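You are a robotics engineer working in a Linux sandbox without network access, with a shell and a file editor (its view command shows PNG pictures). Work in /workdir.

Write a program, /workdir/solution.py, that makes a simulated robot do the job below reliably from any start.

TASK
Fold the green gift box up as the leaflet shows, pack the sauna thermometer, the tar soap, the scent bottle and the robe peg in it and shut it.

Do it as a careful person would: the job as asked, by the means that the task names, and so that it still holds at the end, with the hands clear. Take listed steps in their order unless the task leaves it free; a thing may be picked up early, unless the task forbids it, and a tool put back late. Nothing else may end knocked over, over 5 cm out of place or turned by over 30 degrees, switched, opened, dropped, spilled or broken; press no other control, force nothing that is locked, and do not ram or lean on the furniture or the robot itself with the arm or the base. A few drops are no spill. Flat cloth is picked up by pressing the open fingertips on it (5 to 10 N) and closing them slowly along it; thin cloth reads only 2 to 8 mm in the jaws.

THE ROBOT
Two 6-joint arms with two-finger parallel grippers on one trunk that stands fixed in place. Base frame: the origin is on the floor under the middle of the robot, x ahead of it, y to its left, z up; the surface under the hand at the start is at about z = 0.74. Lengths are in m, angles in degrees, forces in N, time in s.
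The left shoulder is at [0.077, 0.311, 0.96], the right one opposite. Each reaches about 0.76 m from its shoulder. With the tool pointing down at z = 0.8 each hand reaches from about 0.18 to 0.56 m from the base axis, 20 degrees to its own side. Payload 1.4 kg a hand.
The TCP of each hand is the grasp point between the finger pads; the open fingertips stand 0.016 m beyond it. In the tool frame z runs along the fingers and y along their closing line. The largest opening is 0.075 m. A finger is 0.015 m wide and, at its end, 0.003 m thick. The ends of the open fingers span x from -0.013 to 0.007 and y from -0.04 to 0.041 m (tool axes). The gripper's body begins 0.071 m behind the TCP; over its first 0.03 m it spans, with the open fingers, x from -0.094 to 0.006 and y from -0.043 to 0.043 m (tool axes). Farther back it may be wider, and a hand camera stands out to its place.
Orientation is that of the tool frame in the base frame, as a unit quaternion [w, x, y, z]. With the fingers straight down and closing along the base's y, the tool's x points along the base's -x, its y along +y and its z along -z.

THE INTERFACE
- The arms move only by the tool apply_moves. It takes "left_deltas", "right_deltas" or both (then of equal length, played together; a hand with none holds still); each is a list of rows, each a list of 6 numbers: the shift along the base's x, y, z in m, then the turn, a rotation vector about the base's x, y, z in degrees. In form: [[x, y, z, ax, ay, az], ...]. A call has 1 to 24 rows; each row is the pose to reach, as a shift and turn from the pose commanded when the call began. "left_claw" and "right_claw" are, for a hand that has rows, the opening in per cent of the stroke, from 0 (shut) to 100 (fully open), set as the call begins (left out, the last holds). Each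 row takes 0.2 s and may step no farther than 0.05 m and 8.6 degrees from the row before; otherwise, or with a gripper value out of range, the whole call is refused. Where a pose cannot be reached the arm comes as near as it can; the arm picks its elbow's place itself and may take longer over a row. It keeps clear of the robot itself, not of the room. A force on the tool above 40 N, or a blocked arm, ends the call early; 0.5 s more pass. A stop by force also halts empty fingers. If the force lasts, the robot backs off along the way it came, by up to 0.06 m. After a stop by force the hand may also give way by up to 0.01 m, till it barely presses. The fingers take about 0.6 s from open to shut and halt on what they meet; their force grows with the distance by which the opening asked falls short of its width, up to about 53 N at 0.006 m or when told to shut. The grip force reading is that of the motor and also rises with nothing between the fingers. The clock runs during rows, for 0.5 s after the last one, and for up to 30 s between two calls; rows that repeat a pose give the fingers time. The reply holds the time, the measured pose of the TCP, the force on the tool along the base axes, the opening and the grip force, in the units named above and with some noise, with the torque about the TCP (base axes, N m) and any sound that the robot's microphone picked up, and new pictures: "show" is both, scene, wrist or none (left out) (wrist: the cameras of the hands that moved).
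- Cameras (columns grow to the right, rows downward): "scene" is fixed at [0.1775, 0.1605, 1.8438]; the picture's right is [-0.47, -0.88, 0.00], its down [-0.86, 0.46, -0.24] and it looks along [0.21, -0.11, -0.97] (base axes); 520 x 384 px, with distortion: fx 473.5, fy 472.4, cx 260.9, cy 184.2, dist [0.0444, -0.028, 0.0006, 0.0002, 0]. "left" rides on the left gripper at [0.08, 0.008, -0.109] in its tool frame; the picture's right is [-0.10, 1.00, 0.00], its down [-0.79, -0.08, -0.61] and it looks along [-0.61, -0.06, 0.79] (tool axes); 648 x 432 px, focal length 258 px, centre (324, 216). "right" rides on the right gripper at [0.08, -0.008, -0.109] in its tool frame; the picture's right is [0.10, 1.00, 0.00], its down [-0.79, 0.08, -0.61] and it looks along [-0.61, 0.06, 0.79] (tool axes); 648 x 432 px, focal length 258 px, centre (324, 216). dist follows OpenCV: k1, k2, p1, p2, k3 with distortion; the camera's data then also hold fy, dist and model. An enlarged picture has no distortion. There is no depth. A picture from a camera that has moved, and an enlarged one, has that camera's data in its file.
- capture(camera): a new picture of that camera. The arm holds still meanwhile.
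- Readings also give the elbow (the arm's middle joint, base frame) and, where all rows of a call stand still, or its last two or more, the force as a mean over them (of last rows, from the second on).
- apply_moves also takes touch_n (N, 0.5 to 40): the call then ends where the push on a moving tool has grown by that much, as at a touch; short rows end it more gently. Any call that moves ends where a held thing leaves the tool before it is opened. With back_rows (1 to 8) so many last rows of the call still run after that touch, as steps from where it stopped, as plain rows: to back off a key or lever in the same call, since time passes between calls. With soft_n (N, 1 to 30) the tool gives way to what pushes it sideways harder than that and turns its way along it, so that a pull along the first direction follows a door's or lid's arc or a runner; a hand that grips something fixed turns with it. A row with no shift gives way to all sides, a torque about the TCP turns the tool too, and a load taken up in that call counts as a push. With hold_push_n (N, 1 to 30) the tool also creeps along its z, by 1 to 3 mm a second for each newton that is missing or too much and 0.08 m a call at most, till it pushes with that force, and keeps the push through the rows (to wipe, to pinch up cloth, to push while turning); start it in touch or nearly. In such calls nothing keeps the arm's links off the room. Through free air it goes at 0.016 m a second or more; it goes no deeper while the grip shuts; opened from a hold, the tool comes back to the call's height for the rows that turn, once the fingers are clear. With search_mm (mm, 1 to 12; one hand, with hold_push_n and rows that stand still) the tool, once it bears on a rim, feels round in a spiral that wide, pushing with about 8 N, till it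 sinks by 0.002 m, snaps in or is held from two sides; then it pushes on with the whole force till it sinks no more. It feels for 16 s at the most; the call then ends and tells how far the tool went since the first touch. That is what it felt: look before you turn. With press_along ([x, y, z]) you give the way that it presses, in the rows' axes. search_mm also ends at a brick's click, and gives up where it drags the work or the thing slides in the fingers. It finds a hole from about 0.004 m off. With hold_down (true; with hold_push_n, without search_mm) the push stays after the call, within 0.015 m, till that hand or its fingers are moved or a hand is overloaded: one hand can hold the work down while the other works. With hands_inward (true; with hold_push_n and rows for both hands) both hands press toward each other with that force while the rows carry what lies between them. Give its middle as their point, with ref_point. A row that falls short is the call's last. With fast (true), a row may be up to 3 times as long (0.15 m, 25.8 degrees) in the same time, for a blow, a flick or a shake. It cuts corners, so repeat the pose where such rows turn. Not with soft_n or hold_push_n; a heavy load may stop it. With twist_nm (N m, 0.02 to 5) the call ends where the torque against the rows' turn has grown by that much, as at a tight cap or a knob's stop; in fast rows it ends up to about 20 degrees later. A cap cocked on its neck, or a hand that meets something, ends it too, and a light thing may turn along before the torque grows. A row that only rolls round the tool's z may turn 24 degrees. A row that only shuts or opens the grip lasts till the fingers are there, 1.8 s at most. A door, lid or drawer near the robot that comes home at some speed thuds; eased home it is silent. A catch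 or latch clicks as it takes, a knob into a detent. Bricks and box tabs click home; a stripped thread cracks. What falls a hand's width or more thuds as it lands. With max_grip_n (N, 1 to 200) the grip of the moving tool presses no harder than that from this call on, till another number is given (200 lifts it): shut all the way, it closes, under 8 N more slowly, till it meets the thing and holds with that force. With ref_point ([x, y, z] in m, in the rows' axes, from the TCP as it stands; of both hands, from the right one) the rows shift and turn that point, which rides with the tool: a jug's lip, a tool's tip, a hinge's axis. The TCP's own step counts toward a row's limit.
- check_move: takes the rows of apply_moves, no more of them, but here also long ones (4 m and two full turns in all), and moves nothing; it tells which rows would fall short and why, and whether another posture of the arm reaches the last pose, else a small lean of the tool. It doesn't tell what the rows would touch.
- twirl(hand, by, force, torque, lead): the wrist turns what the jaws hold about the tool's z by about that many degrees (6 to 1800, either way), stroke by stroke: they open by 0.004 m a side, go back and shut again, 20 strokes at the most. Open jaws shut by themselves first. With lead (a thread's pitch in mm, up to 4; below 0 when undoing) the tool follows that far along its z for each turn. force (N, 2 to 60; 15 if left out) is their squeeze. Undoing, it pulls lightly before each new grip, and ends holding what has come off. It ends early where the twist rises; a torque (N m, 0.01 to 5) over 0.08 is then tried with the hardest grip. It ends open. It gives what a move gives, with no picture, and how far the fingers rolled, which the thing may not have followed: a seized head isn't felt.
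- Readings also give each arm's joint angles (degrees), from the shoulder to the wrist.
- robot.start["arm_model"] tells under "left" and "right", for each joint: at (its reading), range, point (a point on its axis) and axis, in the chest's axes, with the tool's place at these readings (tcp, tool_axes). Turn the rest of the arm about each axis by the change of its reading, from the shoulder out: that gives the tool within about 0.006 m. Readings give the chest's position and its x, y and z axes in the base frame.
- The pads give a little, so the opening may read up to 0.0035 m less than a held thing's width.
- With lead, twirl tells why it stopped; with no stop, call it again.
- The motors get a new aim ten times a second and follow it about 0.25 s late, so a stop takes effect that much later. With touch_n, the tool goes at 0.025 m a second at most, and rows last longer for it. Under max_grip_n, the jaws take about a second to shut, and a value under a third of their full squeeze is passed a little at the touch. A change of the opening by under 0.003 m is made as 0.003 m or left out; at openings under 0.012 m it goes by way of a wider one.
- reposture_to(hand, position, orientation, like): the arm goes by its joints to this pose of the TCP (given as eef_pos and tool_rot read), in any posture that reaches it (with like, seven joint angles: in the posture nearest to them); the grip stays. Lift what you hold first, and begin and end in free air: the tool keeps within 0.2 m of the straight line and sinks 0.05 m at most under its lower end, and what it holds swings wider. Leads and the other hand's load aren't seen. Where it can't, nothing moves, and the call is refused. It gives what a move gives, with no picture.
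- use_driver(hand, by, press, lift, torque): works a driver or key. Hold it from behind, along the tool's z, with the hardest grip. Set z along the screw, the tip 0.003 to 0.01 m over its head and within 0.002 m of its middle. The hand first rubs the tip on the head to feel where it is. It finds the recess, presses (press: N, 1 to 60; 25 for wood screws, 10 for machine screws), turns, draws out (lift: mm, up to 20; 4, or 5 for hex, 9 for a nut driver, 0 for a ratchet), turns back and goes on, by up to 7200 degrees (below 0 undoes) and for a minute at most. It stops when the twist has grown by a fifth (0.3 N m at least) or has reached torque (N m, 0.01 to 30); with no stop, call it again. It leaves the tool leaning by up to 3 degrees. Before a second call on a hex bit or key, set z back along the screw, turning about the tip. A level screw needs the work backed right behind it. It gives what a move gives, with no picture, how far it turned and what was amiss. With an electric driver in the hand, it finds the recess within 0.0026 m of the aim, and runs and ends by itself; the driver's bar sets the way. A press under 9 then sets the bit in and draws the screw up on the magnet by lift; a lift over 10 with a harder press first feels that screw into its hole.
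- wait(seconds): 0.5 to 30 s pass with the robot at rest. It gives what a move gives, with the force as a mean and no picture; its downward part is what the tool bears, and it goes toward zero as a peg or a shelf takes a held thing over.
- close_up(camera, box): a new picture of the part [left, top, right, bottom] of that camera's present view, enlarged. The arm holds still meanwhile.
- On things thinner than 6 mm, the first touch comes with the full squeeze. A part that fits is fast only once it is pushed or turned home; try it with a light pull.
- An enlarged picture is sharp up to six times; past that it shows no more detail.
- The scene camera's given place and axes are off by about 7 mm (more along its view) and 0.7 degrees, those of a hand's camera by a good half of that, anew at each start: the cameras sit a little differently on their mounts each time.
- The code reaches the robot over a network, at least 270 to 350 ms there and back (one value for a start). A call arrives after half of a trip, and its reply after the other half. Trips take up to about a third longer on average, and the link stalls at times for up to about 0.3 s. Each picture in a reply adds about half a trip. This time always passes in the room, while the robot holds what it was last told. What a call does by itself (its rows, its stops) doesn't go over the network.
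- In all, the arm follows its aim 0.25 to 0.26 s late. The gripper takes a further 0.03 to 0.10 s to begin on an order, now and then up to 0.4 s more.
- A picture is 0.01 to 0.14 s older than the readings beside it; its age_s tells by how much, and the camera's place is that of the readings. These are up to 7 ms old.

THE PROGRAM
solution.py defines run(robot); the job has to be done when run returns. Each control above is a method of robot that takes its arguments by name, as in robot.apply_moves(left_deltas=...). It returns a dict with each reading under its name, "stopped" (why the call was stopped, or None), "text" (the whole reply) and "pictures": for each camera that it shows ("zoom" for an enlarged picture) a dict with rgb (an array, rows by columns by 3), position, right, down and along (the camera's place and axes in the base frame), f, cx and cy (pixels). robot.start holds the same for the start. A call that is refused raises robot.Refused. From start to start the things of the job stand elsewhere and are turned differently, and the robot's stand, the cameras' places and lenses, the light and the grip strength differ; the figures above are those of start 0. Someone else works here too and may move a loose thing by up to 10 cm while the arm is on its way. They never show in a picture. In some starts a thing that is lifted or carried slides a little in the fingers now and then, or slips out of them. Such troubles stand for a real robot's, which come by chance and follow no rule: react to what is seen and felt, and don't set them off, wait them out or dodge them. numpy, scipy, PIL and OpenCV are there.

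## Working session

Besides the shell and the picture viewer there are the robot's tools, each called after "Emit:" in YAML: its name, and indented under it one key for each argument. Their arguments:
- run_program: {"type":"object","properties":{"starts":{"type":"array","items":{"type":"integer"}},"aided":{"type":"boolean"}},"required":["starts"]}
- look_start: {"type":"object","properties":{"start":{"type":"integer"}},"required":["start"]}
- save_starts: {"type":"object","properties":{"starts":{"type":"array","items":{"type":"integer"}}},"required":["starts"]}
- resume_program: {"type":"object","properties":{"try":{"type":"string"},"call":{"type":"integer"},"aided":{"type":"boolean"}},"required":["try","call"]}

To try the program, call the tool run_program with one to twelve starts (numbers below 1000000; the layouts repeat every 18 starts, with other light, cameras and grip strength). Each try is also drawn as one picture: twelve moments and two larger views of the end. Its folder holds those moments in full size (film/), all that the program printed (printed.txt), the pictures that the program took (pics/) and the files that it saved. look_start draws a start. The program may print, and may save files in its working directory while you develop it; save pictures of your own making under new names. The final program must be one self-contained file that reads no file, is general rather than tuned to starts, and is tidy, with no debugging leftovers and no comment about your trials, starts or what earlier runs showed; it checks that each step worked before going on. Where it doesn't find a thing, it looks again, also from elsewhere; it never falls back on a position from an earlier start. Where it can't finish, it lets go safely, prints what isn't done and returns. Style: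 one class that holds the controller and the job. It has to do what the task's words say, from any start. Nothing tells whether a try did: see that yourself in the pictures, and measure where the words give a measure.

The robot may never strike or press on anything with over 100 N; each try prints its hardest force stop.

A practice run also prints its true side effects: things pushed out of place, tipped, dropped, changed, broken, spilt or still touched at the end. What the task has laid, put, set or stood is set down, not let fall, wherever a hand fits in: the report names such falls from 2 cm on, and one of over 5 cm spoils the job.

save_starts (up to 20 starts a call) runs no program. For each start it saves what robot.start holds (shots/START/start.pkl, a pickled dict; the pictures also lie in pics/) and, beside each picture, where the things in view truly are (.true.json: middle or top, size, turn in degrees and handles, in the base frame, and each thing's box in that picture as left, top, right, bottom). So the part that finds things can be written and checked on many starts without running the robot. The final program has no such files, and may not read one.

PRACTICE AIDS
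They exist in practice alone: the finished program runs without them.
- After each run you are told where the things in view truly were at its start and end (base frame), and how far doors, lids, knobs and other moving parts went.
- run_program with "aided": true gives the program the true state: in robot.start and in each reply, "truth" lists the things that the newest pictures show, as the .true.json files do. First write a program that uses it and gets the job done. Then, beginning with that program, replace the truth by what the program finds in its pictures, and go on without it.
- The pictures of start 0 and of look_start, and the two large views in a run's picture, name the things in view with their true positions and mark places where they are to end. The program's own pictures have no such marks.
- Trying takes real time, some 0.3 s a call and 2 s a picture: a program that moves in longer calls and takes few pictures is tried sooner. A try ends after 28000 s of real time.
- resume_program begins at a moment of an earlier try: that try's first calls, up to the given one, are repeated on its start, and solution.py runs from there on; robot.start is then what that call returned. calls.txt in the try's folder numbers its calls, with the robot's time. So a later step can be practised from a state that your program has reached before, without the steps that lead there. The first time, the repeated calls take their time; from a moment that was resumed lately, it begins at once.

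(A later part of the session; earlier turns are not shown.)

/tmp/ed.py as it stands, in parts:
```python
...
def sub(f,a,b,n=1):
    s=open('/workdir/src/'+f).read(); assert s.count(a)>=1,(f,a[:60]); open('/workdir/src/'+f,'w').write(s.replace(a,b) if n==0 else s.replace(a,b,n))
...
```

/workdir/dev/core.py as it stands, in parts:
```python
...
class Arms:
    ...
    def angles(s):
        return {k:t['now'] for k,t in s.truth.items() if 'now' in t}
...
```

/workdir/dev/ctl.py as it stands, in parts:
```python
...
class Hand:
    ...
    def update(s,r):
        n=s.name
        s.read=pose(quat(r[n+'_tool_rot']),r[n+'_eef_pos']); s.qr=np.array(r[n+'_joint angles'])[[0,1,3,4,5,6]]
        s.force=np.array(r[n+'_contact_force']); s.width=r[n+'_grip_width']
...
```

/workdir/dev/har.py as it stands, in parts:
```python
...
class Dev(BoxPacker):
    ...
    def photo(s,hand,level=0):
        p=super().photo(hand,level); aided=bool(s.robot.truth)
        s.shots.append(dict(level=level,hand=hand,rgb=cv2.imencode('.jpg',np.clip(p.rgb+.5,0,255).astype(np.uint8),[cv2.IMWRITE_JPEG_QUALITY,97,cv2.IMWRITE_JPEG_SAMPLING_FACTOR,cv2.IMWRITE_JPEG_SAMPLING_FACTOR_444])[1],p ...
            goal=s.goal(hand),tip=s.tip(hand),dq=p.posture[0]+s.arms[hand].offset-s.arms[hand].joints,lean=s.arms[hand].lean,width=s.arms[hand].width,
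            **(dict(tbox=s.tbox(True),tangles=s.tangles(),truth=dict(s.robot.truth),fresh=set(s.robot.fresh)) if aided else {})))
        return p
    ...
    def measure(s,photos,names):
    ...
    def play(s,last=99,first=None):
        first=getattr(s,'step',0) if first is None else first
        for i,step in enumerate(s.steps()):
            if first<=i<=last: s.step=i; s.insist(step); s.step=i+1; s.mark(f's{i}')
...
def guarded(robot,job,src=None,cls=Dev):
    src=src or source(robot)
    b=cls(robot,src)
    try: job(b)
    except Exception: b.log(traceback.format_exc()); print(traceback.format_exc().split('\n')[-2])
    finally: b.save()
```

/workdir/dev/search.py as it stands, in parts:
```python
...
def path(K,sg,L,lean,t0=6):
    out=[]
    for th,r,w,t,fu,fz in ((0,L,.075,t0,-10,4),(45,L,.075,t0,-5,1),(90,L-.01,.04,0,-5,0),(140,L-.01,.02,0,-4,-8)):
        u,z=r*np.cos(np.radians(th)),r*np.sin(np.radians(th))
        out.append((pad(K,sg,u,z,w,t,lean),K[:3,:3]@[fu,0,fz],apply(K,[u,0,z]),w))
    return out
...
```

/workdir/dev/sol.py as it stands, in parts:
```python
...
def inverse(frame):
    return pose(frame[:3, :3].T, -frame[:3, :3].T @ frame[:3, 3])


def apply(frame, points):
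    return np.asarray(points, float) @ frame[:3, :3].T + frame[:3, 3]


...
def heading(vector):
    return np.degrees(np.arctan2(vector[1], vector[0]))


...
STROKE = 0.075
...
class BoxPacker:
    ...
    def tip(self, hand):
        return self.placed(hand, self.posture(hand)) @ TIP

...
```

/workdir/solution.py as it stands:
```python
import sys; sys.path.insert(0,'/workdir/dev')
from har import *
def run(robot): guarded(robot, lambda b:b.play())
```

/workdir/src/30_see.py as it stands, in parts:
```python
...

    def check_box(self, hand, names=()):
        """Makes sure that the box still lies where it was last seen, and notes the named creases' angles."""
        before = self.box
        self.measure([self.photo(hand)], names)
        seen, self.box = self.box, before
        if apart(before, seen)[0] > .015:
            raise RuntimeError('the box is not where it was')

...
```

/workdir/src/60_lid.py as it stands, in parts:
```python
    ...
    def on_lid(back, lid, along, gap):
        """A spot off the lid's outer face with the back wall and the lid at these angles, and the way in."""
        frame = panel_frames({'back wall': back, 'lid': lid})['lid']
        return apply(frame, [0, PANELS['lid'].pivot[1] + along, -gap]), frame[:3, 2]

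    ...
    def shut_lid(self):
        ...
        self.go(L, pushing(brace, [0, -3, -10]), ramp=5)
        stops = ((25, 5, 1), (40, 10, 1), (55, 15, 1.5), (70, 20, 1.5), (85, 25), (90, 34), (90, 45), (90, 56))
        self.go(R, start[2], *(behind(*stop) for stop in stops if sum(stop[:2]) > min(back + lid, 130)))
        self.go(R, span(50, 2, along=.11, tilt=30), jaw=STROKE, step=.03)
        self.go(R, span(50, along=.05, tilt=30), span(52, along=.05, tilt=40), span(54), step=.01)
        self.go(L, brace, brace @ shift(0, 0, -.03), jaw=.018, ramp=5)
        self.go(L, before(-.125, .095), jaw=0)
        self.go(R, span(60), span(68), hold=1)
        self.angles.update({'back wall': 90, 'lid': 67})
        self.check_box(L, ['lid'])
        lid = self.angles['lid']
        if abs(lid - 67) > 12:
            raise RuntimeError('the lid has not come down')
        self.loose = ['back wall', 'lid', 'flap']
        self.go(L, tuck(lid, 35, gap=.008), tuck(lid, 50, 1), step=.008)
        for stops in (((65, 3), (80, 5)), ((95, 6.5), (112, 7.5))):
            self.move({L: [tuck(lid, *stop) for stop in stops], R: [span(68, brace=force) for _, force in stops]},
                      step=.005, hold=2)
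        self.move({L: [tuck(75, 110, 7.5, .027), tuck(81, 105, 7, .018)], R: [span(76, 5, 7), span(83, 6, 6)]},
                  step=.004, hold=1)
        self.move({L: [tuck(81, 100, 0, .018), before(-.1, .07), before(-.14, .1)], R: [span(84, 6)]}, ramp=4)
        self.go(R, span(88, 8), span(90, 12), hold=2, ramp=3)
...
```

```bash
cd /workdir && cat src/50_fold.py; cat dev/mk.py; cat tools/sm tools/wl tools/lg
```

```text
    # ------------------------------------------------------------------ folding the outer panels

    def crease(self, name, along=0, finger=1, lean=0):
        """A crease on the table as a hand works at it: x points out over the flat panel and z up.

        finger is 1 if the finger on the tool's +y is the outer one; lean is about the closing line.
        """
        panel = PANELS[name]
        out = np.cross(Z, panel.axis)
        frame = pose(np.stack([out, np.cross(Z, out), Z], 1), panel.pivot * [1, 1, 0] + np.abs(panel.axis) * along)
        rim = PANELS['inner wall' if name == 'wall top' else name].outline
        return SimpleNamespace(frame=self.box @ frame, finger=finger, lean=lean,
                               length=(rim @ out[:2]).max() - panel.pivot @ out)

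    @staticmethod
    def pad(crease, side, out, up, width, roll, force=(0, 0), torque=0):
        """An aim that puts the outer (side 1) or inner (side -1) fingertip at a spot by a crease."""
        turn = rotation(Y * roll) @ rotation(X * crease.lean) @ np.stack([Y * crease.finger, X * crease.finger, -Z], 1)
        spot = [out, 0, up + .007 * abs(sincos(crease.lean)[0])]
        frame = crease.frame @ pose(turn, spot) @ shift(0, -side * crease.finger * width / 2, 0)
        return pushing(frame, crease.frame[:3, ::2] @ force, apply(crease.frame, spot), -crease.frame[:3, 1] * torque)

    def nip(self, name, hand, *where, inset=.018, press=22, roll=-26):
        """Lifts a flat panel's edge: one finger presses inside the crease and the hand rolls over it."""
        crease = self.crease(name, *where)
        span = inset + crease.length
        opening = min(STROKE, span + .008)

        def aim(width, roll, force=0, torque=0, up=CARD):
            return self.pad(crease, -1, -inset, up, width, roll, (-2 * (torque > 0), -force), torque)

        self.approach({hand: aim(opening, -5)[0]}, {hand: opening})
        self.go(hand, aim(opening, 2.5, up=.008), aim(opening, 2.5), aim(opening, 2.5, press))
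        self.go(hand, aim(span + .001, 3, press), jaw=span - .016, grip=7, hold=1)
        self.go(hand, aim(span, 3, press), grip=10.5)
        width = self.arms[hand].width
        self.go(hand, aim(width, 3, press), aim(width, -2, press, .2), aim(width - .001, roll / 2, press - 1, .3),
                aim(width - .003, roll, press - 5, .3), grip=16, step=.03, turn=7, ramp=9)
        self.go(hand, aim(STROKE, -8, 8), aim(STROKE, -5, up=.008), aim(STROKE, -5, up=.07),
                jaw=STROKE, grip=200, step=.02, turn=8)
        self.angles[name] = 12

    def holding(self, recipe):
        return tool(apply(self.box, [*recipe.spot, CARD]), *recipe.hold)

    def hold_down(self, hand, spot, force):
        self.go(hand, lifted(spot, .005), spot, pushing(spot, -Z * force), step=.02)

    def lift_off(self, hand):
        spot = self.goal(hand)
        self.go(hand, spot, lifted(spot, .08), step=.025, ramp=8)

    def sweep(self, name, end):
        """Sweeps a raised panel over to an angle with the outer finger, while the other hand holds the box."""
        recipe, start = EDGES[name], max(10, self.angles[name])
        hand, crease = recipe.sweep[0], self.crease(name, *recipe.sweep[1:])
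        spot, depth = self.holding(recipe), min(.012, crease.length * sincos(start)[0])

        def step(aims, jaw=None, force=recipe.force, **options):
            holds = [pushing(spot, -Z * force - .4 * wrench[:3] * [1, 1, 0]) for _, wrench in aims]
            self.move({hand: aims, OTHER[hand]: holds}, jaw and {hand: jaw}, **{'step': .01, 'ramp': 3, **options})

        def edge(angle, force, gap=0, below=depth):
            sin, cos = sincos(angle)
            return self.pad(crease, 1, crease.length * cos + gap, crease.length * sin - below, STROKE, recipe.rolls[0], force)

        def arc(angle, push, below):
            sin, cos = sincos(angle)
            return edge(angle, (-push * cos - 4 * sin, 4 * cos - push * sin), 0, max(depth, below))

        def face(angle, force):
            sin, cos = sincos(angle)
            radius = crease.length - .01
            return self.pad(crease, 1, radius * cos + CARD / 2 * sin, radius * sin + CARD / 2 * (1 - cos), .03,
                            np.interp(angle, (90, 150), (0, recipe.rolls[1])), (-force * sin, force * cos))

        self.approach({hand: edge(start, (0, 0), .008)[0], OTHER[hand]: spot}, {hand: STROKE, OTHER[hand]: 0})
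        self.hold_down(OTHER[hand], spot, recipe.force)
        step([edge(start, (0, 0), .008, depth - .002), edge(start, (0, -1), .007), edge(start, (-3, -1))]
             + ([edge(start, (-6.5, -1))] if start < 45 else []), step=.015)
        rise = [arc(*stop) for stop in ((15, 8, 0), (25, 6.5, 0), (35, 4, .004), (50, 2.5, .008), (65, 1, .01), (80, 0, .01))
                if stop[0] > start + 3]
        for aims, ramp in ((rise[:2], 1.5), (rise[2:], 3)):
            if aims:
                step(aims, ramp=ramp)
        angle, force = max(80, start), min(5, recipe.push)
        for _ in range(7):
            ahead = min(end, angle + 38)
            step([face((angle + ahead) / 2, force), face(ahead, force if ahead < end else max(force, recipe.push))], .03,
                 recipe.force * (.75 if ahead < 125 else .5))
            out, _, up = apply(inverse(crease.frame) @ self.tip(hand), Y * crease.finger * self.arms[hand].width / 2)
            angle = heading([out, up - .007 * abs(sincos(crease.lean)[0])]) % 360
            if ahead == end and angle > end - 12:
                break
            force = np.clip(force + (ahead - angle) * .09, 3, 12)
        self.wait(3)
        self.angles[name] = np.interp(end, *SPRING_BACK)
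        self.angles.update({ear: -40 for ear in EARS if PANELS[ear].parent == name})
        back = [face(angle, 0) for angle in np.linspace(end - 15, self.angles[name] - 20, 4)]
        step(back + [pushing(self.raised(hand, shift(*crease.frame[:3, 0] * .006) @ back[-1][0], .08), np.zeros(3))],
             force=.4 * recipe.force, step=.015, ramp=6)
        self.lift_off(OTHER[hand])

    def fold_edge(self, name):
        """Folds an outer panel so far over that it springs back to where it should rest."""
        recipe = EDGES[name]
        low, wish = recipe.rest
        end = np.interp(wish, *SPRING_BACK[::-1])
        self.loose = [name] + [other for other, panel in PANELS.items() if panel.parent == name]

        def fold():
            nonlocal end
            self.place_box(recipe.station)
            if self.angles[name] < 20:
                self.nip(name, *recipe.nip)
                self.observe()
            elif self.angles[name] > wish - 30:
                end = min(172, end + (wish - self.angles[name]) / .65)
            if self.angles[name] > 4:
                self.sweep(name, end)

        self.achieve(f'the {name} is not folded up', fold, lambda: self.angles[name] >= low, tries=8)

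    # ------------------------------------------------------------------ the ears and the front wall

    def steadying(self, hand):
        """Where a hand holds the blank down while the other works at the far end of the floor."""
        return self.over_box([0, .185, CARD]) if hand == R else self.over_box([0, -.16, CARD], -90, 20, -90)

    def at_ear(self, name, angle, force=0, gap=.006):
        """An aim for the shut fingertips on the outer face of an ear that is folded by an angle."""
        panel, postures = PANELS[name], np.transpose(EARS[name][1])
        frame = panel_frames({panel.parent: 90, name: angle})[name]
        spot = np.copysign([.1015 + np.interp(angle, (0, 70), (.012, .03)),
                            abs(panel.pivot[1]) + np.interp(angle, (10, 70), (.05, .038))], panel.outline[0])
        turns = (np.interp(angle, postures[0], values) for values in postures[1:])
        return pushing(self.over_box(apply(frame, [*spot, -gap]), *turns), (self.box @ frame)[:3, 2] * force)

    def fold_ear(self, name):
        hand, aim = EARS[name][0], partial(self.at_ear, name)
        start, spot = min(self.angles[name] - 3, -45) if self.angles[name] < 40 else 0, self.steadying(OTHER[hand])
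        self.approach({hand: aim(start, 0, .022)[0], OTHER[hand]: spot}, {hand: 0, OTHER[hand]: STROKE})
        self.hold_down(OTHER[hand], spot, 15)
        self.go(hand, aim(start, 0, .022), *map(aim, np.linspace(start, 0, 4)))
        self.go(hand, *(aim(angle, .7) for angle in (*range(15, 166, 15), 170)), step=.012)
        self.wait(2)
        self.go(hand, aim(140), lifted(aim(130)[0], .04))
        self.lift_off(OTHER[hand])
        self.angles[name] = 92

    def nudge(self, name):
        """Pushes a side upright, where the friction in its crease holds it."""
        sign, inward = np.sign(PANELS[name].pivot[0]), 1 if self.angles[name] < 90 else -1

        def aim(gap, force=0):
            out = .048 * sincos(90 + 3 * inward)[1] + (.006 + gap) * inward
            return pushing(self.over_box([sign * (.1015 + out), .05 if inward > 0 else .02, .038], 70, 10 - 10 * sign, 70),
                           self.box[:3, 0] * -sign * inward * force)

        self.approach({R: aim(.025)[0], L: self.steadying(L)}, {R: 0, L: STROKE})
        self.hold_down(L, self.steadying(L), 15)
        self.go(R, aim(.025), aim(.012), aim(0, 1.5), step=.01, hold=1)
        self.go(R, aim(.02), lifted(aim(.02)[0], .04))
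        self.lift_off(L)
        self.angles[name] = 90

    def fold_ears(self, end):
        """Folds in the two ears of the far or the near side, and sets that side upright."""
        def fold(name):
            self.place_box(end + ' ears')
            self.fold_ear(name)

        self.loose = [*SIDES_UP, *EARS]
        for name in (end + ' front ear', end + ' back ear'):
            self.achieve(f'the {name} is not folded in', partial(fold, name), lambda: self.angles[name] > 78)
        self.achieve(None, partial(self.nudge, end + ' side'), lambda: 86 < self.angles[end + ' side'] < 92.6, tries=3)

    def at_front(self, side, out, up, width, roll, force=(0, 0)):
        """An aim for the left hand's outer or inner fingertip by the front crease; lengths are in mm."""
        return self.pad(self.crease('front wall'), side, out / 1000, up / 1000, width / 1000, roll, force)

    def go_front(self, *aims, jaw=None, **options):
        self.go(L, *aims, jaw=jaw and jaw / 1000, **{'step': .012, 'ramp': 3, **options})

    def front_spot(self, name, y):
        """How far a spot on the front panels is from the front crease, in mm, and its angle from the table."""
        _, y, z = apply(panel_frames(self.angles)[name], [0, y, 0]) - PANELS['front wall'].pivot * [1, 1, 0]
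        return 1000 * np.hypot(y, z), heading([-y, z])

    def hook_front(self, radius, start, end):
        """Gets the outer finger under a spot of the front panels and lifts it round the front crease."""
        def aim(angle, push, lift, gap=0):
            sin, cos = sincos(angle)
            below = np.clip(radius * sin - 2.5, 0, 10)
            roll = np.interp(angle, (20, 90), (36, 28))
            return self.at_front(1, radius * cos - below * .65 * cos + 2 * sin + gap, radius * sin - below, 75, roll,
                                 (-push * cos - lift * sin, lift * cos - push * sin))

        lift, low = 230 / radius, -1 if start < 10 else 0
        self.approach({L: aim(start, 0, 0, 16)[0], R: self.floor_hold()}, {L: STROKE, R: 0})
        self.hold_down(R, self.floor_hold(), 20)
        self.go_front(aim(start, 0, 0, 16), aim(start, 0, low, 12), aim(start, 3, low), aim(start, 4, 1))
        self.go_front(*(aim(angle, np.interp(angle, (10, 50), (3.5, 0)), lift) for angle in np.linspace(start, end, 8)[1:]))
        return aim

    def floor_hold(self):
        return self.over_box([0, .045, CARD], 0, 28, 90)

    def over_front(self, angle, width, roll=0, force=6, radius=33):
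        """An aim for the inner fingertip on the inner wall, when that is rolled over by an angle."""
        (sin, cos), (top_sin, top_cos) = sincos(angle), sincos(min(90, .72 * angle))
        return self.at_front(-1, 1.5 * cos - 6.7 * top_sin - radius * sin, 49.6 + 6.7 * top_cos + radius * cos + 1.5 * sin,
                             width, roll, (-force * cos, -force * sin))

    def lift_front(self):
        """Gives the flat front wall its first fold."""
        self.nip('wall top', L, .022, inset=.016, press=24, roll=-30)
        self.observe()
        radius, start = self.front_spot('inner wall', -.183)
        aim = self.hook_front(radius, max(3.5, start), 70)
        self.go_front(aim(55, 0, 1), aim(40, 0, 0), aim(25, 0, 0, 12), lifted(aim(25, 0, 0, 18)[0], .07), step=.02)
        self.lift_off(R)
        self.angles.update(zip(FRONT, (27, 10, 2)))

    def raise_front(self):
        """Raises the front wall and gets the fingers either side of its upper panels."""
        def arc(angle, push, gap=0):
            sin, cos = sincos(angle)
            return self.at_front(-1, radius * cos + 3.5 + gap, radius * sin - min(17, angle / 3), 0, 20,
                                 (-push, push * cos / 3))

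        if self.curl() > 65:
            self.hook_front(*self.front_spot('wall top', -.131), 90)
            for up, width, roll in ((32, 75, 22), (30, 58, 14), (28, 44, 12)):
                self.go_front(self.at_front(1, 2, up, width, roll, (-4, 0)), jaw=width)
            return
        radius, start = self.front_spot('inner wall', -.183)
        self.approach({L: arc(start, 0, 15)[0], R: self.floor_hold()}, {L: 0, R: 0})
        self.hold_down(R, self.floor_hold(), 20)
        self.go_front(arc(start, 0, 15), arc(start, 1),
                      *(arc(angle, 3) for angle in np.linspace(start, 80 + start - self.angles['front wall'], 7)[1:]))
        self.go_front(self.over_front(max(25, self.curl() + 10), 0, 15, 4, 28))
        self.go_front(self.over_front(60, 46, 15, 5, 30), jaw=46, step=.02)

    def curl(self):
        return self.angles['wall top'] + self.angles['inner wall']

    def astride(self, roll, press=0, up=22):
        return self.at_front(0, -3.5, up, 0, roll, (0, -press))

    def roll_front(self):
        """Rolls the inner wall down over the ears and draws it down till its tabs click into their slots."""
        step, astride, clicks = self.go_front, self.astride, self.clicks
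        for angle, width, roll in ((75, 46, 22), (90, 46, 16), (105, 43, 10), (120, 41, 4), (135, 35, 0), (150, 27, 0)):
            if angle > min(self.curl(), 125):
                step(self.over_front(angle, width, roll), jaw=width, grip=20)
            if self.tip(L)[2, 3] > self.goal(L)[2, 3] + .014:
                raise RuntimeError('the inner wall is caught')
        step(self.over_front(165, 18, 0, 4), jaw=18, hold=1)
        step(self.at_front(-1, -16, 17, 18, 0), jaw=0, grip=200, hold=8)
        for _ in range(4):
            step(astride(12), jaw=0, hold=2)
            step(astride(0, 6), hold=1)
            step(astride(-12, 12), hold=2)
            step(astride(-8, 4), astride(0), astride(6), jaw=16, hold=1)
            if self.clicks > clicks + 1:
                break
        step(astride(0), jaw=24, hold=1)
        step(astride(0, 0, 65))
        self.lift_off(R)
        self.angles.update(dict.fromkeys(FRONT, 90))

    def press_front(self):
        """Presses the rolled wall home."""
        self.approach({L: self.astride(0, 0, 51)[0]}, {L: 0})
        self.go_front(self.astride(0, 5, 51), self.astride(0, 21, 51), hold=3)
        self.go_front(self.astride(0, 0, 51), self.astride(0, 0, 70), ramp=6)
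        self.loose = ['front wall']
        self.angles.update(dict.fromkeys(FRONT, 90))

    def fold_front(self):
        def stands():
            return self.angles['front wall'] > 72

        def act():
            self.loose = FRONT
            self.place_box('near ears')
            if stands():
                self.press_front()
            elif self.front_spot('inner wall', -.183)[1] < 20:
                self.lift_front()
            else:
                self.raise_front()
                self.roll_front()

        self.loose = FRONT
        self.achieve('the front wall is not locked', act, lambda: stands() and self.loose != FRONT, tries=8)
"""mk.py [final]: joins src/*.py into dev/sol.py (and solution.py if final)"""
import glob,sys
s=''.join(open(f).read() for f in sorted(glob.glob('/workdir/src/*.py')))
open('/workdir/dev/sol.py','w').write(s)
if len(sys.argv)>1: open('/workdir/solution.py','w').write(s)
#!/bin/bash
# sm [run prefix] : one-glance summary
r=${1:-$(ls /workdir/runs | tail -1 | cut -c1-3)}
for d in /workdir/runs/${r}*; do echo "== $(basename $d) $(grep MARK $d/log.txt | sed 's/\[\([0-9]*\) .*MARK \(.*\)/\2@\1/' | tr '\n' ' ')"; grep "TROUBLE\|Unfinished\|Error\|thud\|crack" $d/log.txt | grep -v "^  " | sed 's/achieve:[0-9]*>//g; s/attempt:[0-9]*>//g; s/<lambda>:[0-9]*>//g; s/>go:[0-9]*//; s/>move:[0-9]*>send:[0-9]*//; s/; the commanded pose is now the measured one//' | cut -c1-${W:-170} | head -${N:-8}; done
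#!/bin/bash
# wl run from to : watch lines between two call numbers
awk -v a=$2 -v b=$3 '{n=substr($1,2)+0} n>=a && n<=b' /workdir/runs/$1/log.txt | sed 's/ [0-9]*s\] ~//; s/^\[//; s/achieve:[0-9]*>//g; s/  */ /g' | cut -c1-${W:-170}
#!/bin/bash
# lg [run prefix] : compact logs of the last run
r=${1:-$(ls /workdir/runs | tail -1 | cut -c1-3)}
for d in /workdir/runs/${r}*; do echo "== $(basename $d)"; grep -v "^  \|Traceback\|^$\| align \|MARK\|${T:-\] ~ }" $d/log.txt | sed 's/array//g; s/achieve:[0-9]*>//g; s/<lambda>:[0-9]*>//g; s/>go:[0-9]*//; s/>move:[0-9]*>send:[0-9]*//; s/out of reach, approached as far as the arm can: //' | grep -v "${V:-ZZZZ}" | cut -c1-${W:-200} | tail -${N:-70}; grep MARK $d/log.txt | sed 's/\[\([0-9]*\) .*MARK \(.*\)/\2@\1/' | tr '\n' ' '; echo; done
```

```bash
cd /workdir && tools/wl 112_start194 490 640 | cut -c1-190 | head -150
```

```text
490 1130s] seen 0.355,0.002,180 e-1,-0,-0.1 
490 1130s] MARK s15
493 shif05 b[1 0] l[0 2 0]w30
494 shif06 b[1 1] l[3 1 -2]w9
495 shif07 b[3 2] l[-1 0 -2]w9
496 shif09 b[-3 0] l[0 2 -1]w28
497 shif10 b[-3 0] l[1 2 1]w28
500 1150s] seen 0.353,0.000,180 e-0,-0,-0.1 
503 rais03 b[0 0] l[0 0 -1]w28 r[1 1 1]w50
504 rais04 b[0 0] l[1 0 -1]w9
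505 rais05 flap=78 b[0 -1] r[1 2 3]w2
506 rais06 lid=12 flap=47 b[1 -11] r[2 4 2]w2
507 rais08 lid=0 flap=58 b[0 -2] r[0 2 -1]w2
508 rais09 flap=56 b[0 -2] r[0 1 -1]w40
509 rais10 b[0 -2] r[2 0 -2]w40
510 rais11 b[0 -2] l[0 0 1]w23
513 1178s] seen 0.353,0.003,181 e0,1,-0.1 bw=0(+10) lid=-0(+5)
516 shut34 b[0 -1] l[3 -1 -1]w12 r[1 1 -1]w0
517 shut35 b[0 -1] l[4 0 -6]w11
519 shut37 wt=90 iw=90 lid=56 b[2 -48] r[1 4 -5]w0
520 shut38 bw=90 lid=49 b[0 -2] r[0 -4 2]w75
521 shut39 lid=57 fbe=90 b[0 1] r[2 3 -7]w75
522 shut40 b[0 0] l[2 1 -1]w18
523 shut41 b[0 0] l[0 0 1]w0
524 shut42 lid=71 b[0 0] r[2 4 -6]w75
525 1206s] seen 0.353,0.002,180 e6,-1,0.6 lid=71(+20)
525 1206s] TROUBLE the lid has not come down | attempt:1774>act:1764>shut_lid:1747
526 let_50 b[0 0] l[-1 1 1]w20
527 let_53 b[0 0] l[0 0 1]w20
528 let_50 lid=69 b[0 -1] r[1 3 -4]w75
529 let_53 bw=73 lid=50 b[0 -2] r[-1 1 1]w75
535 1223s] seen 0.353,0.004,181 e0,-2,-0.0 bw=49(-16) lid=38(+25)
538 shut34 bw=49 lid=38 b[0 2] l[0 -1 -1]w12 r[1 -2 0]w0
539 shut35 b[0 2] l[2 -1 -5]w13
540 shut37 lid=64 b[0 -17] r[1 -1 -5]w0
541 shut38 bw=82 lid=60 b[0 2] r[-1 -2 1]w75
542 shut39 bw=88 b[0 2] r[1 0 -6]w75
543 shut40 b[0 1] l[-2 0 1]w18
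544 shut41 b[0 1] l[3 -2 2]w0
545 shut42 bw=90 lid=71 b[0 1] r[1 1 -5]w75
546 1246s] seen 0.353,0.004,180 e0,0,0.3 lid=71(+8)
546 1246s] TROUBLE the lid has not come down | attempt:1774>act:1764>shut_lid:1747
547 let_50 b[0 1] l[3 -2 3]w20
548 let_53 b[0 1] l[1 0 2]w20
549 let_50 b[0 1] r[1 1 -3]w75
550 let_53 bw=73 lid=51 b[0 1] r[-1 1 -2]w75
556 1263s] seen 0.353,0.004,180 e0,-1,0.2 bw=49(-14) lid=40(+21)
559 shut34 bw=49 lid=40 b[0 1] l[1 0 -1]w13 r[-1 -1 0]w0
560 shut35 b[0 1] l[2 0 -5]w13
561 shut37 lid=65 b[0 -17] r[-1 -2 -5]w0
562 shut38 bw=81 lid=61 b[0 2] r[-2 -5 2]w75
563 shut39 bw=86 lid=63 b[0 2] r[0 1 -5]w75
564 shut40 b[0 2] l[-2 0 1]w18
565 shut41 b[0 2] l[-1 1 0]w0
566 shut42 bw=90 lid=72 b[0 1] r[0 -1 -5]w75
567 1286s] seen 0.353,0.004,180 e5,-1,0.5 lid=72(+11)
567 1286s] TROUBLE the lid has not come down | attempt:1774>act:1764>shut_lid:1747
568 let_50 b[0 1] l[1 0 0]w20
569 let_53 b[0 1] l[0 1 -1]w20
570 let_50 b[0 1] r[0 0 -4]w75
571 let_53 bw=72 lid=52 b[0 1] r[0 1 0]w75
577 1303s] seen 0.353,0.005,181 e-0,-1,0.2 bw=50(-13) lid=41(+21)
580 shut34 bw=50 lid=41 b[0 2] l[2 1 -1]w12 r[2 0 -1]w0
581 shut35 b[0 2] l[4 1 -6]w12
582 shut37 lid=66 b[-1 -16] r[0 -1 -6]w0
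583 shut38 bw=81 lid=61 b[0 1] r[-2 -4 2]w75
584 shut39 bw=87 b[0 2] r[-1 0 -4]w75
585 shut40 b[0 1] l[1 0 0]w18
586 shut41 b[0 1] l[-1 -1 -1]w0
587 shut42 bw=90 lid=72 b[0 1] r[0 -1 -6]w75
588 1326s] seen 0.353,0.005,180 e5,-0,0.6 lid=72(+9)
588 1326s] TROUBLE the lid has not come down | attempt:1774>act:1764>shut_lid:1747
589 let_50 b[0 1] l[0 -1 -1]w20
590 let_53 b[0 1] l[-1 1 -1]w20
591 let_50 b[0 1] r[-1 0 -5]w75
592 let_53 bw=72 lid=52 b[0 1] r[0 1 -2]w75
598 1343s] seen 0.353,0.005,181 e-0,-1,0.2 bw=49(-13) lid=41(+21)
601 shut34 bw=49 lid=41 b[0 1] l[0 -1 -1]w12 r[2 2 -2]w0
602 shut35 b[0 1] l[2 -1 -5]w13
603 shut37 lid=66 b[1 -16] r[0 -3 -4]w0
604 shut38 bw=81 lid=61 b[0 1] r[0 -4 1]w75
605 shut39 bw=85 lid=63 b[0 1] r[1 2 -4]w75
606 shut40 b[0 1] l[-2 1 2]w18
607 shut41 b[0 1] l[-1 1 2]w0
608 shut42 bw=90 lid=71 b[0 1] r[1 0 -3]w75
609 1366s] seen 0.353,0.005,180 e5,-0,0.5 lid=71(+10)
609 1366s] TROUBLE the lid has not come down | attempt:1774>act:1764>shut_lid:1747
610 let_50 b[0 1] l[2 0 3]w20
611 let_53 b[0 1] l[2 1 0]w20
612 let_50 b[0 1] r[1 -1 -3]w75
613 let_53 bw=72 lid=52 b[0 1] r[-2 1 -1]w75
619 1382s] seen 0.353,0.005,181 e-0,-2,0.3 bw=49(-16) lid=41(+26)
619 1382s] Traceback (most recent call last):
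619 1382s] MARK end
```

```bash
cd /workdir && for d in runs/1{0,1}*; do grep -A1 "shut" $d/log.txt | grep -B1 "seen.*lid=" | grep -A1 "shut..  *.*r\[.*w75" | grep -v "^--" | sed "s/^/$(basename $d) /" | cut -c1-130 | head -2; done
```

```text
100_start2 [511 1192s] shut68 89 71 96 99 91 91 90 b [0 -2] r[2 3 -4]w75
100_start2 [512 1192s] seen 0.351,0.001,180 e2,-0,0.5 lid=71
101_start0 [504 1187s] ~ shut70 lid=68 b[0 -3] r[0 4 -4]w75
101_start0 [505 1187s] seen 0.351,0.004,180 e0,0,0.4 lid=68
101_start1 [517 1229s] ~ shut70 lid=70 b[0 0] r[0 4 -5]w75
101_start1 [518 1229s] seen 0.352,0.001,180 e-1,1,0.2 lid=70
101_start10 [515 1208s] ~ shut70 lid=71 b[1 0] r[1 5 -6]w75
101_start10 [516 1208s] seen 0.351,-0.000,180 e2,-1,0.1 lid=71
101_start15 [622 1496s] ~ shut70 lid=69 b[0 0] r[1 5 -5]w75
101_start15 [623 1496s] seen 0.352,0.001,180 e2,2,0.2 lid=69
101_start3 [571 1333s] ~ shut70 lid=72 b[-2 0] r[1 4 -8]w75
101_start3 [572 1333s] seen 0.350,0.000,179 e1,-0,0.5 lid=72
104_start11 [501 1169s] ~ shut72 lid=73 b[0 -1] r[1 4 -6]w75
104_start11 [502 1169s] seen 0.352,0.000,180 e26,-1,0.1 lid=73
104_start16 [545 1285s] ~ shut72 lid=71 b[-1 -1] r[1 5 -7]w75
104_start16 [546 1285s] seen 0.354,0.003,180 e3,-0,0.1 lid=71
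111_start182 [527 1243s] ~ shut96 lid=70 b[0 0] r[1 5 -5]w75
111_start182 [528 1243s] seen 0.352,0.001,180 e3,-1,0.2 lid=70
111_start184 [533 1231s] ~ shut96 lid=70 b[0 0] r[1 5 -5]w75
111_start184 [534 1231s] seen 0.348,0.004,180 e1,1,0.1 lid=70
111_start185 [499 1164s] ~ shut96 lid=66 b[-1 -6] r[1 2 -4]w75
111_start185 [500 1164s] seen 0.352,0.009,180 e8,-6,0.1 lid=66
111_start189 [510 1195s] ~ shut96 lid=74 b[-1 0] r[1 5 -8]w75
111_start189 [511 1195s] seen 0.352,0.001,181 e3,-0,-0.0 lid=74
112_start194 [524 1206s] ~ shut42 lid=71 b[0 0] r[2 4 -6]w75
112_start194 [525 1206s] seen 0.353,0.002,180 e6,-1,0.6 lid=71(+20)grep: runs/103_start17/log.txt: No such file or directory
```

```bash
cd /workdir && cat dev/ed.py && python3 - <<'E'
import sys; sys.path.insert(0,'dev')
from ed import *
sub('60_lid.py',"""        self.angles.update({'back wall': 90, 'lid': 67})
        self.check_box(L, ['lid'])
        lid = self.angles['lid']
        if abs(lid - 67) > 12:
            raise RuntimeError('the lid has not come down')
""","""        _, y, z = apply(inverse(self.box) @ self.tip(R), Y * STROKE / 2) - self.on_lid(90, 68, 0, .001)[0]
        lid = min(heading([z, -y]), 74)
        self.angles.update({'back wall': 90, 'lid': lid})
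        if lid < 61:
            raise RuntimeError('the lid has not come down')
""")
sub('30_see.py','''    def check_box(self, hand, names=()):
        """Makes sure that the box still lies where it was last seen, and notes the named creases' angles."""
        before = self.box
        self.measure([self.photo(hand)], names)''','''    def check_box(self, hand):
        """Makes sure that the box still lies where it was last seen."""
        before = self.box
        self.measure([self.photo(hand)], ())''')
E
grep -n "check_box" src/*.py; python3 dev/mk.py; cat > solution.py <<'E'
import sys; sys.path.insert(0,'/workdir/dev')
from har import *
def run(robot): guarded(robot, lambda b:b.play())
E
```

```text
import re
def sub(f,a,b,n=1):
    s=open('/workdir/src/'+f).read(); assert s.count(a)>=1,(f,a[:60]); open('/workdir/src/'+f,'w').write(s.replace(a,b) if n==0 else s.replace(a,b,n))
def method(f,name,new):
    s=open('/workdir/src/'+f).read()
    m=re.search(r'^(    @\w+\n)?    def '+name+r'\(.*?(?=^\n    (@|def |# ---)|\Z)',s,re.S|re.M); assert m,name
    new=new.strip('\n')+'\n' if new.strip() else ''
    rest=s[m.end():]
    if not new and rest.startswith('\n'): rest=rest[1:]
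    open('/workdir/src/'+f,'w').write(s[:m.start()]+new+rest)
src/30_see.py:321:    def check_box(self, hand):
src/40_handle.py:121:        self.check_box(next(iter(aims)))
```

Emit:
resume_program:
  try: "112_start194"
  call: 490
  aided: true

```text
start 194: the program ran to its end; ended at 1234 s after 45 calls; force stops 2, the hardest at 40 N; side effects: none; picture: runs/113_start194/film.png
truly, at the start (base frame, m): green gift box middle [0.365, -0.029, 0.741], turned -174.0 degrees; sauna thermometer middle [0.694, 0.162, 0.752], turned 120.0 degrees; green gift box inside top [0.365, -0.031, 0.743], turned -174.0 degrees; tar soap middle [0.257, 0.306, 0.752], turned -16.0 degrees; scent bottle middle [0.486, -0.429, 0.752], turned 154.0 degrees; robe peg middle [0.285, -0.439, 0.755], turned 101.0 degrees; green gift box front wall middle [0.354, 0.076, 0.742], turned to 0.0 degrees (shut 90.0, open 0.0); green gift box wall top middle [0.351, 0.103, 0.742], turned to 0.0 degrees (shut 90.0, open 0.0); green gift box lid middle [0.386, -0.234, 0.742], turned to -0.0 degrees (shut 90.0, open 0.0); green gift box inner wall middle [0.348, 0.13, 0.742], turned to 0.0 degrees (shut 90.0, open 0.0); green gift box back wall middle [0.376, -0.134, 0.741], turned to 0.0 degrees (shut 90.0, open 0.0); green gift box right lid wing middle [0.272, -0.25, 0.741], turned to 0.0 degrees (shut 90.0, open 0.0); green gift box right front ear middle [0.229, 0.064, 0.742], turned to 0.0 degrees (shut 90.0, open 0.0); green gift box right back ear middle [0.251, -0.147, 0.741], turned to 0.0 degrees (shut 90.0, open 0.0); green gift box lid flap middle [0.396, -0.33, 0.742], turned to 0.0 degrees (shut 90.0, open 0.0); green gift box right side middle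 [0.24, -0.042, 0.741], turned to 0.0 degrees (shut 90.0, open 0.0)
truly, at the end (base frame, m): green gift box wall top middle [0.348, 0.077, 0.789], turned to 93.1 degrees (shut 90.0, open 0.0); green gift box front wall middle [0.348, 0.08, 0.766], turned to 89.4 degrees (shut 90.0, open 0.0); green gift box back wall middle [0.349, -0.085, 0.766], turned to 87.6 degrees (shut 90.0, open 0.0); green gift box inner wall middle [0.348, 0.073, 0.766], turned to 86.1 degrees (shut 90.0, open 0.0); green gift box lid flap middle [0.348, 0.068, 0.763], turned to 84.8 degrees (shut 90.0, open 0.0); green gift box lid middle [0.348, -0.009, 0.786], turned to 94.9 degrees (shut 90.0, open 0.0)
truly, parts that move: green gift box front wall turns from 90 (shut) to 0 (open) degrees: 0 at the start, -0.8 to 90.6 on the way, 89.4 at the end; green gift box wall top turns from 90 (shut) to 0 (open) degrees: 0 at the start, -0.2 to 97.5 on the way, 93.1 at the end; green gift box lid turns from 90 (shut) to 0 (open) degrees: -0 at the start, -0.3 to 94.9 on the way, 94.9 at the end; green gift box inner wall turns from 90 (shut) to 0 (open) degrees: 0 at the start, -0.1 to 108.9 on the way, 86.1 at the end; green gift box back wall turns from 90 (shut) to 0 (open) degrees: 0 at the start, -1.5 to 90.6 on the way, 87.6 at the end; green gift box right lid wing turns from 90 (shut) to 0 (open) degrees: 0 at the start, 0 to 167.9 on the way, 96.3 at the end; green gift box right front ear turns from 90 (shut) to 0 (open) degrees: 0 at the start, -77.5 to 160 on the way, 89.6 at the end; green gift box right back ear turns from 90 (shut) to 0 (open) degrees: 0 at the start, -77.4 to 163.6 on the way, 89.5 at the end
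```

```bash
cd /workdir && tools/wl 113_start194 520 640 | cut -c1-190; for r in 182 184 185 189; do tools/wl 111_start$r 490 640 | tail -12 | grep shut | tail -5; done
```

```text
520 shut38 lid=49 b[0 -4] r[-1 -5 2]w74
521 shut39 lid=57 fbe=90 b[0 1] r[2 3 -7]w74
522 shut40 b[0 0] l[2 1 -1]w18
523 shut41 b[0 0] l[-1 1 2]w0
524 shut42 lid=71 b[0 0] r[2 4 -6]w74
525 shut49 b[0 0] l[2 -1 -2]w0
526 shut51 flap=82 b[0 0] l[1 3 1]w0 r[3 -2 -5]w74
527 shut51 bw=86 lid=78 flap=111 nbe=89 b[0 0] l[4 3 1]w0 r[3 0 -6]w75
528 shut53 bw=90 flap=114 b[1 -1] l[5 5 -1]w0 r[3 -3 4]w75
529 shut55 bw=88 lid=95 b[1 0] l[1 2 1]w0 r[3 3 -9]w74
530 shut56 b[1 0] r[3 3 -3]w75
531 shut57 flap=85 b[1 0] r[-1 -1 0]w74
534 1228s] seen 0.351,0.000,181 e0,0,-0.2 bw=88 lid=95 flap=85(+3)
534 1228s] MARK s16
535 1234s] MARK s17
535 1234s] MARK end
531 shut05 bw=86 lid=77 flap=118 nbe=89 b[0 -1] l[3 4 1]w0 r[2 -1 -5]w75
532 shut07 bw=89 lid=80 flap=114 b[1 -2] l[4 5 -3]w0 r[2 -2 3]w75
533 shut09 lid=94 flap=86 b[0 1] l[0 0 0]w0 r[1 5 -8]w75
534 shut10 b[0 1] r[2 5 -4]w75
535 shut11 b[0 0] r[1 0 2]w75
537 shut05 bw=86 lid=78 flap=117 b[0 -1] l[4 4 -1]w0 r[3 -1 -5]w75
538 shut07 bw=90 flap=111 b[0 -1] l[5 4 -3]w0 r[3 -3 3]w75
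539 shut09 bw=88 lid=95 b[0 0] l[0 0 1]w0 r[3 3 -8]w75
540 shut10 b[0 0] r[4 3 -3]w75
541 shut11 flap=85 b[0 0] r[2 1 1]w75
503 shut05 bw=85 lid=73 flap=123 b[-1 -6] l[1 4 1]w0 r[2 -4 -3]w75
504 shut07 bw=87 lid=79 flap=117 b[-1 -6] l[2 6 0]w0 r[2 -5 4]w75
505 shut09 lid=93 flap=87 nbe=90 b[-2 -1] l[1 0 1]w0 r[1 3 -8]w75
506 shut10 lid=95 b[-2 -1] r[2 4 -4]w75
507 shut11 flap=85 b[-2 -1] r[1 0 1]w75
514 shut05 flap=121 b[-1 -1] l[5 6 0]w0 r[4 -1 -6]w75
515 shut07 bw=90 flap=131 b[-1 -8] l[7 7 -3]w0 r[2 -8 4]w75
516 shut09 bw=87 lid=92 flap=87 b[-2 -7] l[1 1 0]w0 r[0 0 -6]w75
517 shut10 lid=95 flap=85 b[-2 -7] r[1 0 -2]w75
518 shut11 b[-2 -7] r[0 1 1]w75
```

View /workdir/runs/113_start194/film.png

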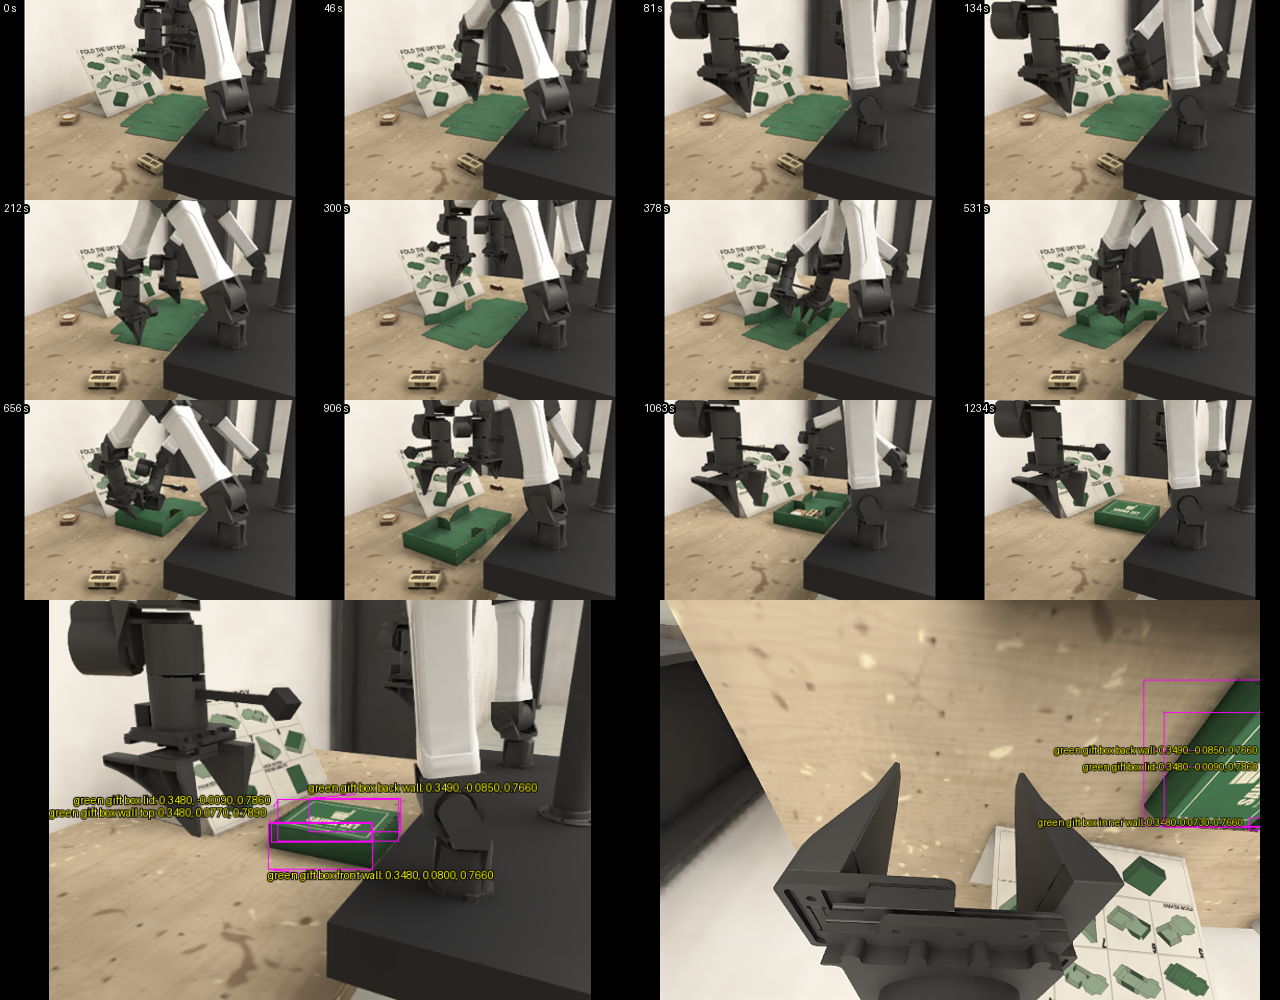

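```bash
cd /workdir && python3 dev/mk.py final
```

```text
(no output)
```

Emit:
run_program:
  starts: [211]

```text
start 211: the program ran to its end; ended at 1395 s after 595 calls; force stops 2, the hardest at 40 N; side effects: none; picture: runs/114_start211/film.png
truly, at the start (base frame, m): green gift box middle [0.316, -0.011, 0.741], turned 172.0 degrees; sauna thermometer middle [0.388, 0.331, 0.752], turned 103.0 degrees; green gift box inside top [0.316, -0.013, 0.743], turned 172.0 degrees; tar soap middle [0.252, 0.268, 0.752], turned -169.0 degrees; scent bottle middle [0.36, -0.403, 0.752], turned -164.0 degrees; robe peg middle [0.615, -0.389, 0.755], turned 8.0 degrees; green gift box left lid wing middle [0.401, -0.235, 0.741], turned to 0.0 degrees (shut 90.0, open 0.0); green gift box lid middle [0.287, -0.216, 0.741], turned to 0.0 degrees (shut 90.0, open 0.0); green gift box back wall middle [0.301, -0.116, 0.741], turned to -0.0 degrees (shut 90.0, open 0.0); green gift box left back ear middle [0.426, -0.134, 0.741], turned to 0.0 degrees (shut 90.0, open 0.0); green gift box lid flap middle [0.273, -0.311, 0.741], turned to 0.0 degrees (shut 90.0, open 0.0); green gift box left side middle [0.441, -0.029, 0.741], turned to 0.0 degrees (shut 90.0, open 0.0); green gift box right lid wing middle [0.172, -0.202, 0.741], turned to 0.0 degrees (shut 90.0, open 0.0); green gift box right front ear middle [0.208, 0.113, 0.741], turned to -0.0 degrees (shut 90.0, open 0.0); green gift box right back ear middle [0.177, -0.098, 0.741], turned to 0.0 degrees (shut 90.0, open 0.0); green gift box front wall middle [0.332, 0.093, 0.741], turned to -0.0 degrees (shut 90.0, open 0.0)
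truly, at the end (base frame, m): green gift box middle [0.347, 0.002, 0.741], turned 180.0 degrees; green gift box inside top [0.347, 0.0, 0.743], turned 180.0 degrees; green gift box wall top middle [0.347, 0.08, 0.79], turned to 88.4 degrees (shut 90.0, open 0.0); green gift box front wall middle [0.347, 0.083, 0.766], turned to 89.4 degrees (shut 90.0, open 0.0); green gift box back wall middle [0.347, -0.081, 0.766], turned to 87.6 degrees (shut 90.0, open 0.0); green gift box inner wall middle [0.347, 0.076, 0.766], turned to 90.7 degrees (shut 90.0, open 0.0); green gift box lid flap middle [0.347, 0.072, 0.763], turned to 84.8 degrees (shut 90.0, open 0.0); green gift box lid middle [0.347, -0.005, 0.786], turned to 94.9 degrees (shut 90.0, open 0.0)
truly, parts that move: green gift box left lid wing turns from 90 (shut) to 0 (open) degrees: 0 at the start, 0 to 163.5 on the way, 94 at the end; green gift box lid turns from 90 (shut) to 0 (open) degrees: 0 at the start, -0.4 to 94.9 on the way, 94.9 at the end; green gift box back wall turns from 90 (shut) to 0 (open) degrees: -0 at the start, -1.5 to 90.6 on the way, 87.6 at the end; green gift box left back ear turns from 90 (shut) to 0 (open) degrees: 0 at the start, -74 to 157.3 on the way, 89.5 at the end; green gift box lid flap turns from 90 (shut) to 0 (open) degrees: 0 at the start, 0 to 125.2 on the way, 84.8 at the end; green gift box left side turns from 90 (shut) to 0 (open) degrees: 0 at the start, 0 to 159.6 on the way, 90.5 at the end; green gift box right lid wing turns from 90 (shut) to 0 (open) degrees: 0 at the start, 0 to 170.9 on the way, 97.9 at the end; green gift box right front ear turns from 90 (shut) to 0 (open) degrees: -0 at the start, -78.1 to 161.3 on the way, 89.6 at the end
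Trying again: the scent bottle is not in the fingers
Trying again: stopped in row 1 (right hand): the force on the tool passed its limit at 40 N (the readings are from after the stop); the commanded pose is now the measured one
Trying again: stopped in row 1 (right hand): the force on the tool passed its limit at 40 N (the readings are from after the stop); the commanded pose is now the measured one
```

```bash
cd /workdir; ls runs/114_start211 runs/114_start211/film; du -sh runs; cat dev/show.py; ls runs/112_start197; tools/lg 112_start197
```

```text
runs/114_start211:
calls.txt
film
film.png
pics
printed.txt
solution.py

runs/114_start211/film:
00_0s.png
01_46s.png
02_90s.png
03_142s.png
04_230s.png
05_320s.png
06_502s.png
07_696s.png
08_909s.png
09_1063s.png
10_1247s.png
11_1395s.png
1.5G	runs
from har import *
def overlay(b,s,box,angles):
    m=b.drawn(inverse(b.camera(s))@box,angles); im=np.clip(s.rgb*1.2,0,255).astype(np.uint8)
    im[cv2.morphologyEx(m,cv2.MORPH_GRADIENT,np.ones((2,2)))>0]=(255,0,0); return im
def sheet(ims,n=3,scale=1):
    ims=ims+[ims[0]*0]*(-len(ims)%n); im=np.vstack([np.hstack(ims[i:i+n]) for i in range(0,len(ims),n)])
    cv2.imwrite('/tmp/m.png',cv2.resize(im,None,fx=scale,fy=scale,interpolation=cv2.INTER_AREA)[...,::-1])
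calls.txt
end.pkl
film
film.png
log.txt
pics
printed.txt
shots.pkl
solution.py
== 112_start197
[61 147s] cal 20 20 [1.7 2.9 3.4]
[61 147s] cal 20 20 [1.6 2.9 3.4]
[61 147s] cal 20 20 [1.6 2.9 3.4]
[61 147s] thing ometer 8 0.57 
[61 147s] thing r soap 8 0.64 
[61 147s] thing bottle 8 0.85 err -13,-7,-0 at 0.36,-0.07 tilt 0
[61 147s] thing be peg 8 0.86 err -3,9,-139 at 0.50,-0.04 tilt 0
[76 196s] thing ometer 10 0.65 
[76 196s] thing r soap 10 0.65 
[88 244s] thing ometer 8 0.57 
[88 244s] thing r soap 8 0.62 
sol.Unfinished: the sauna thermometer is nowhere to be seen
end@88 
```

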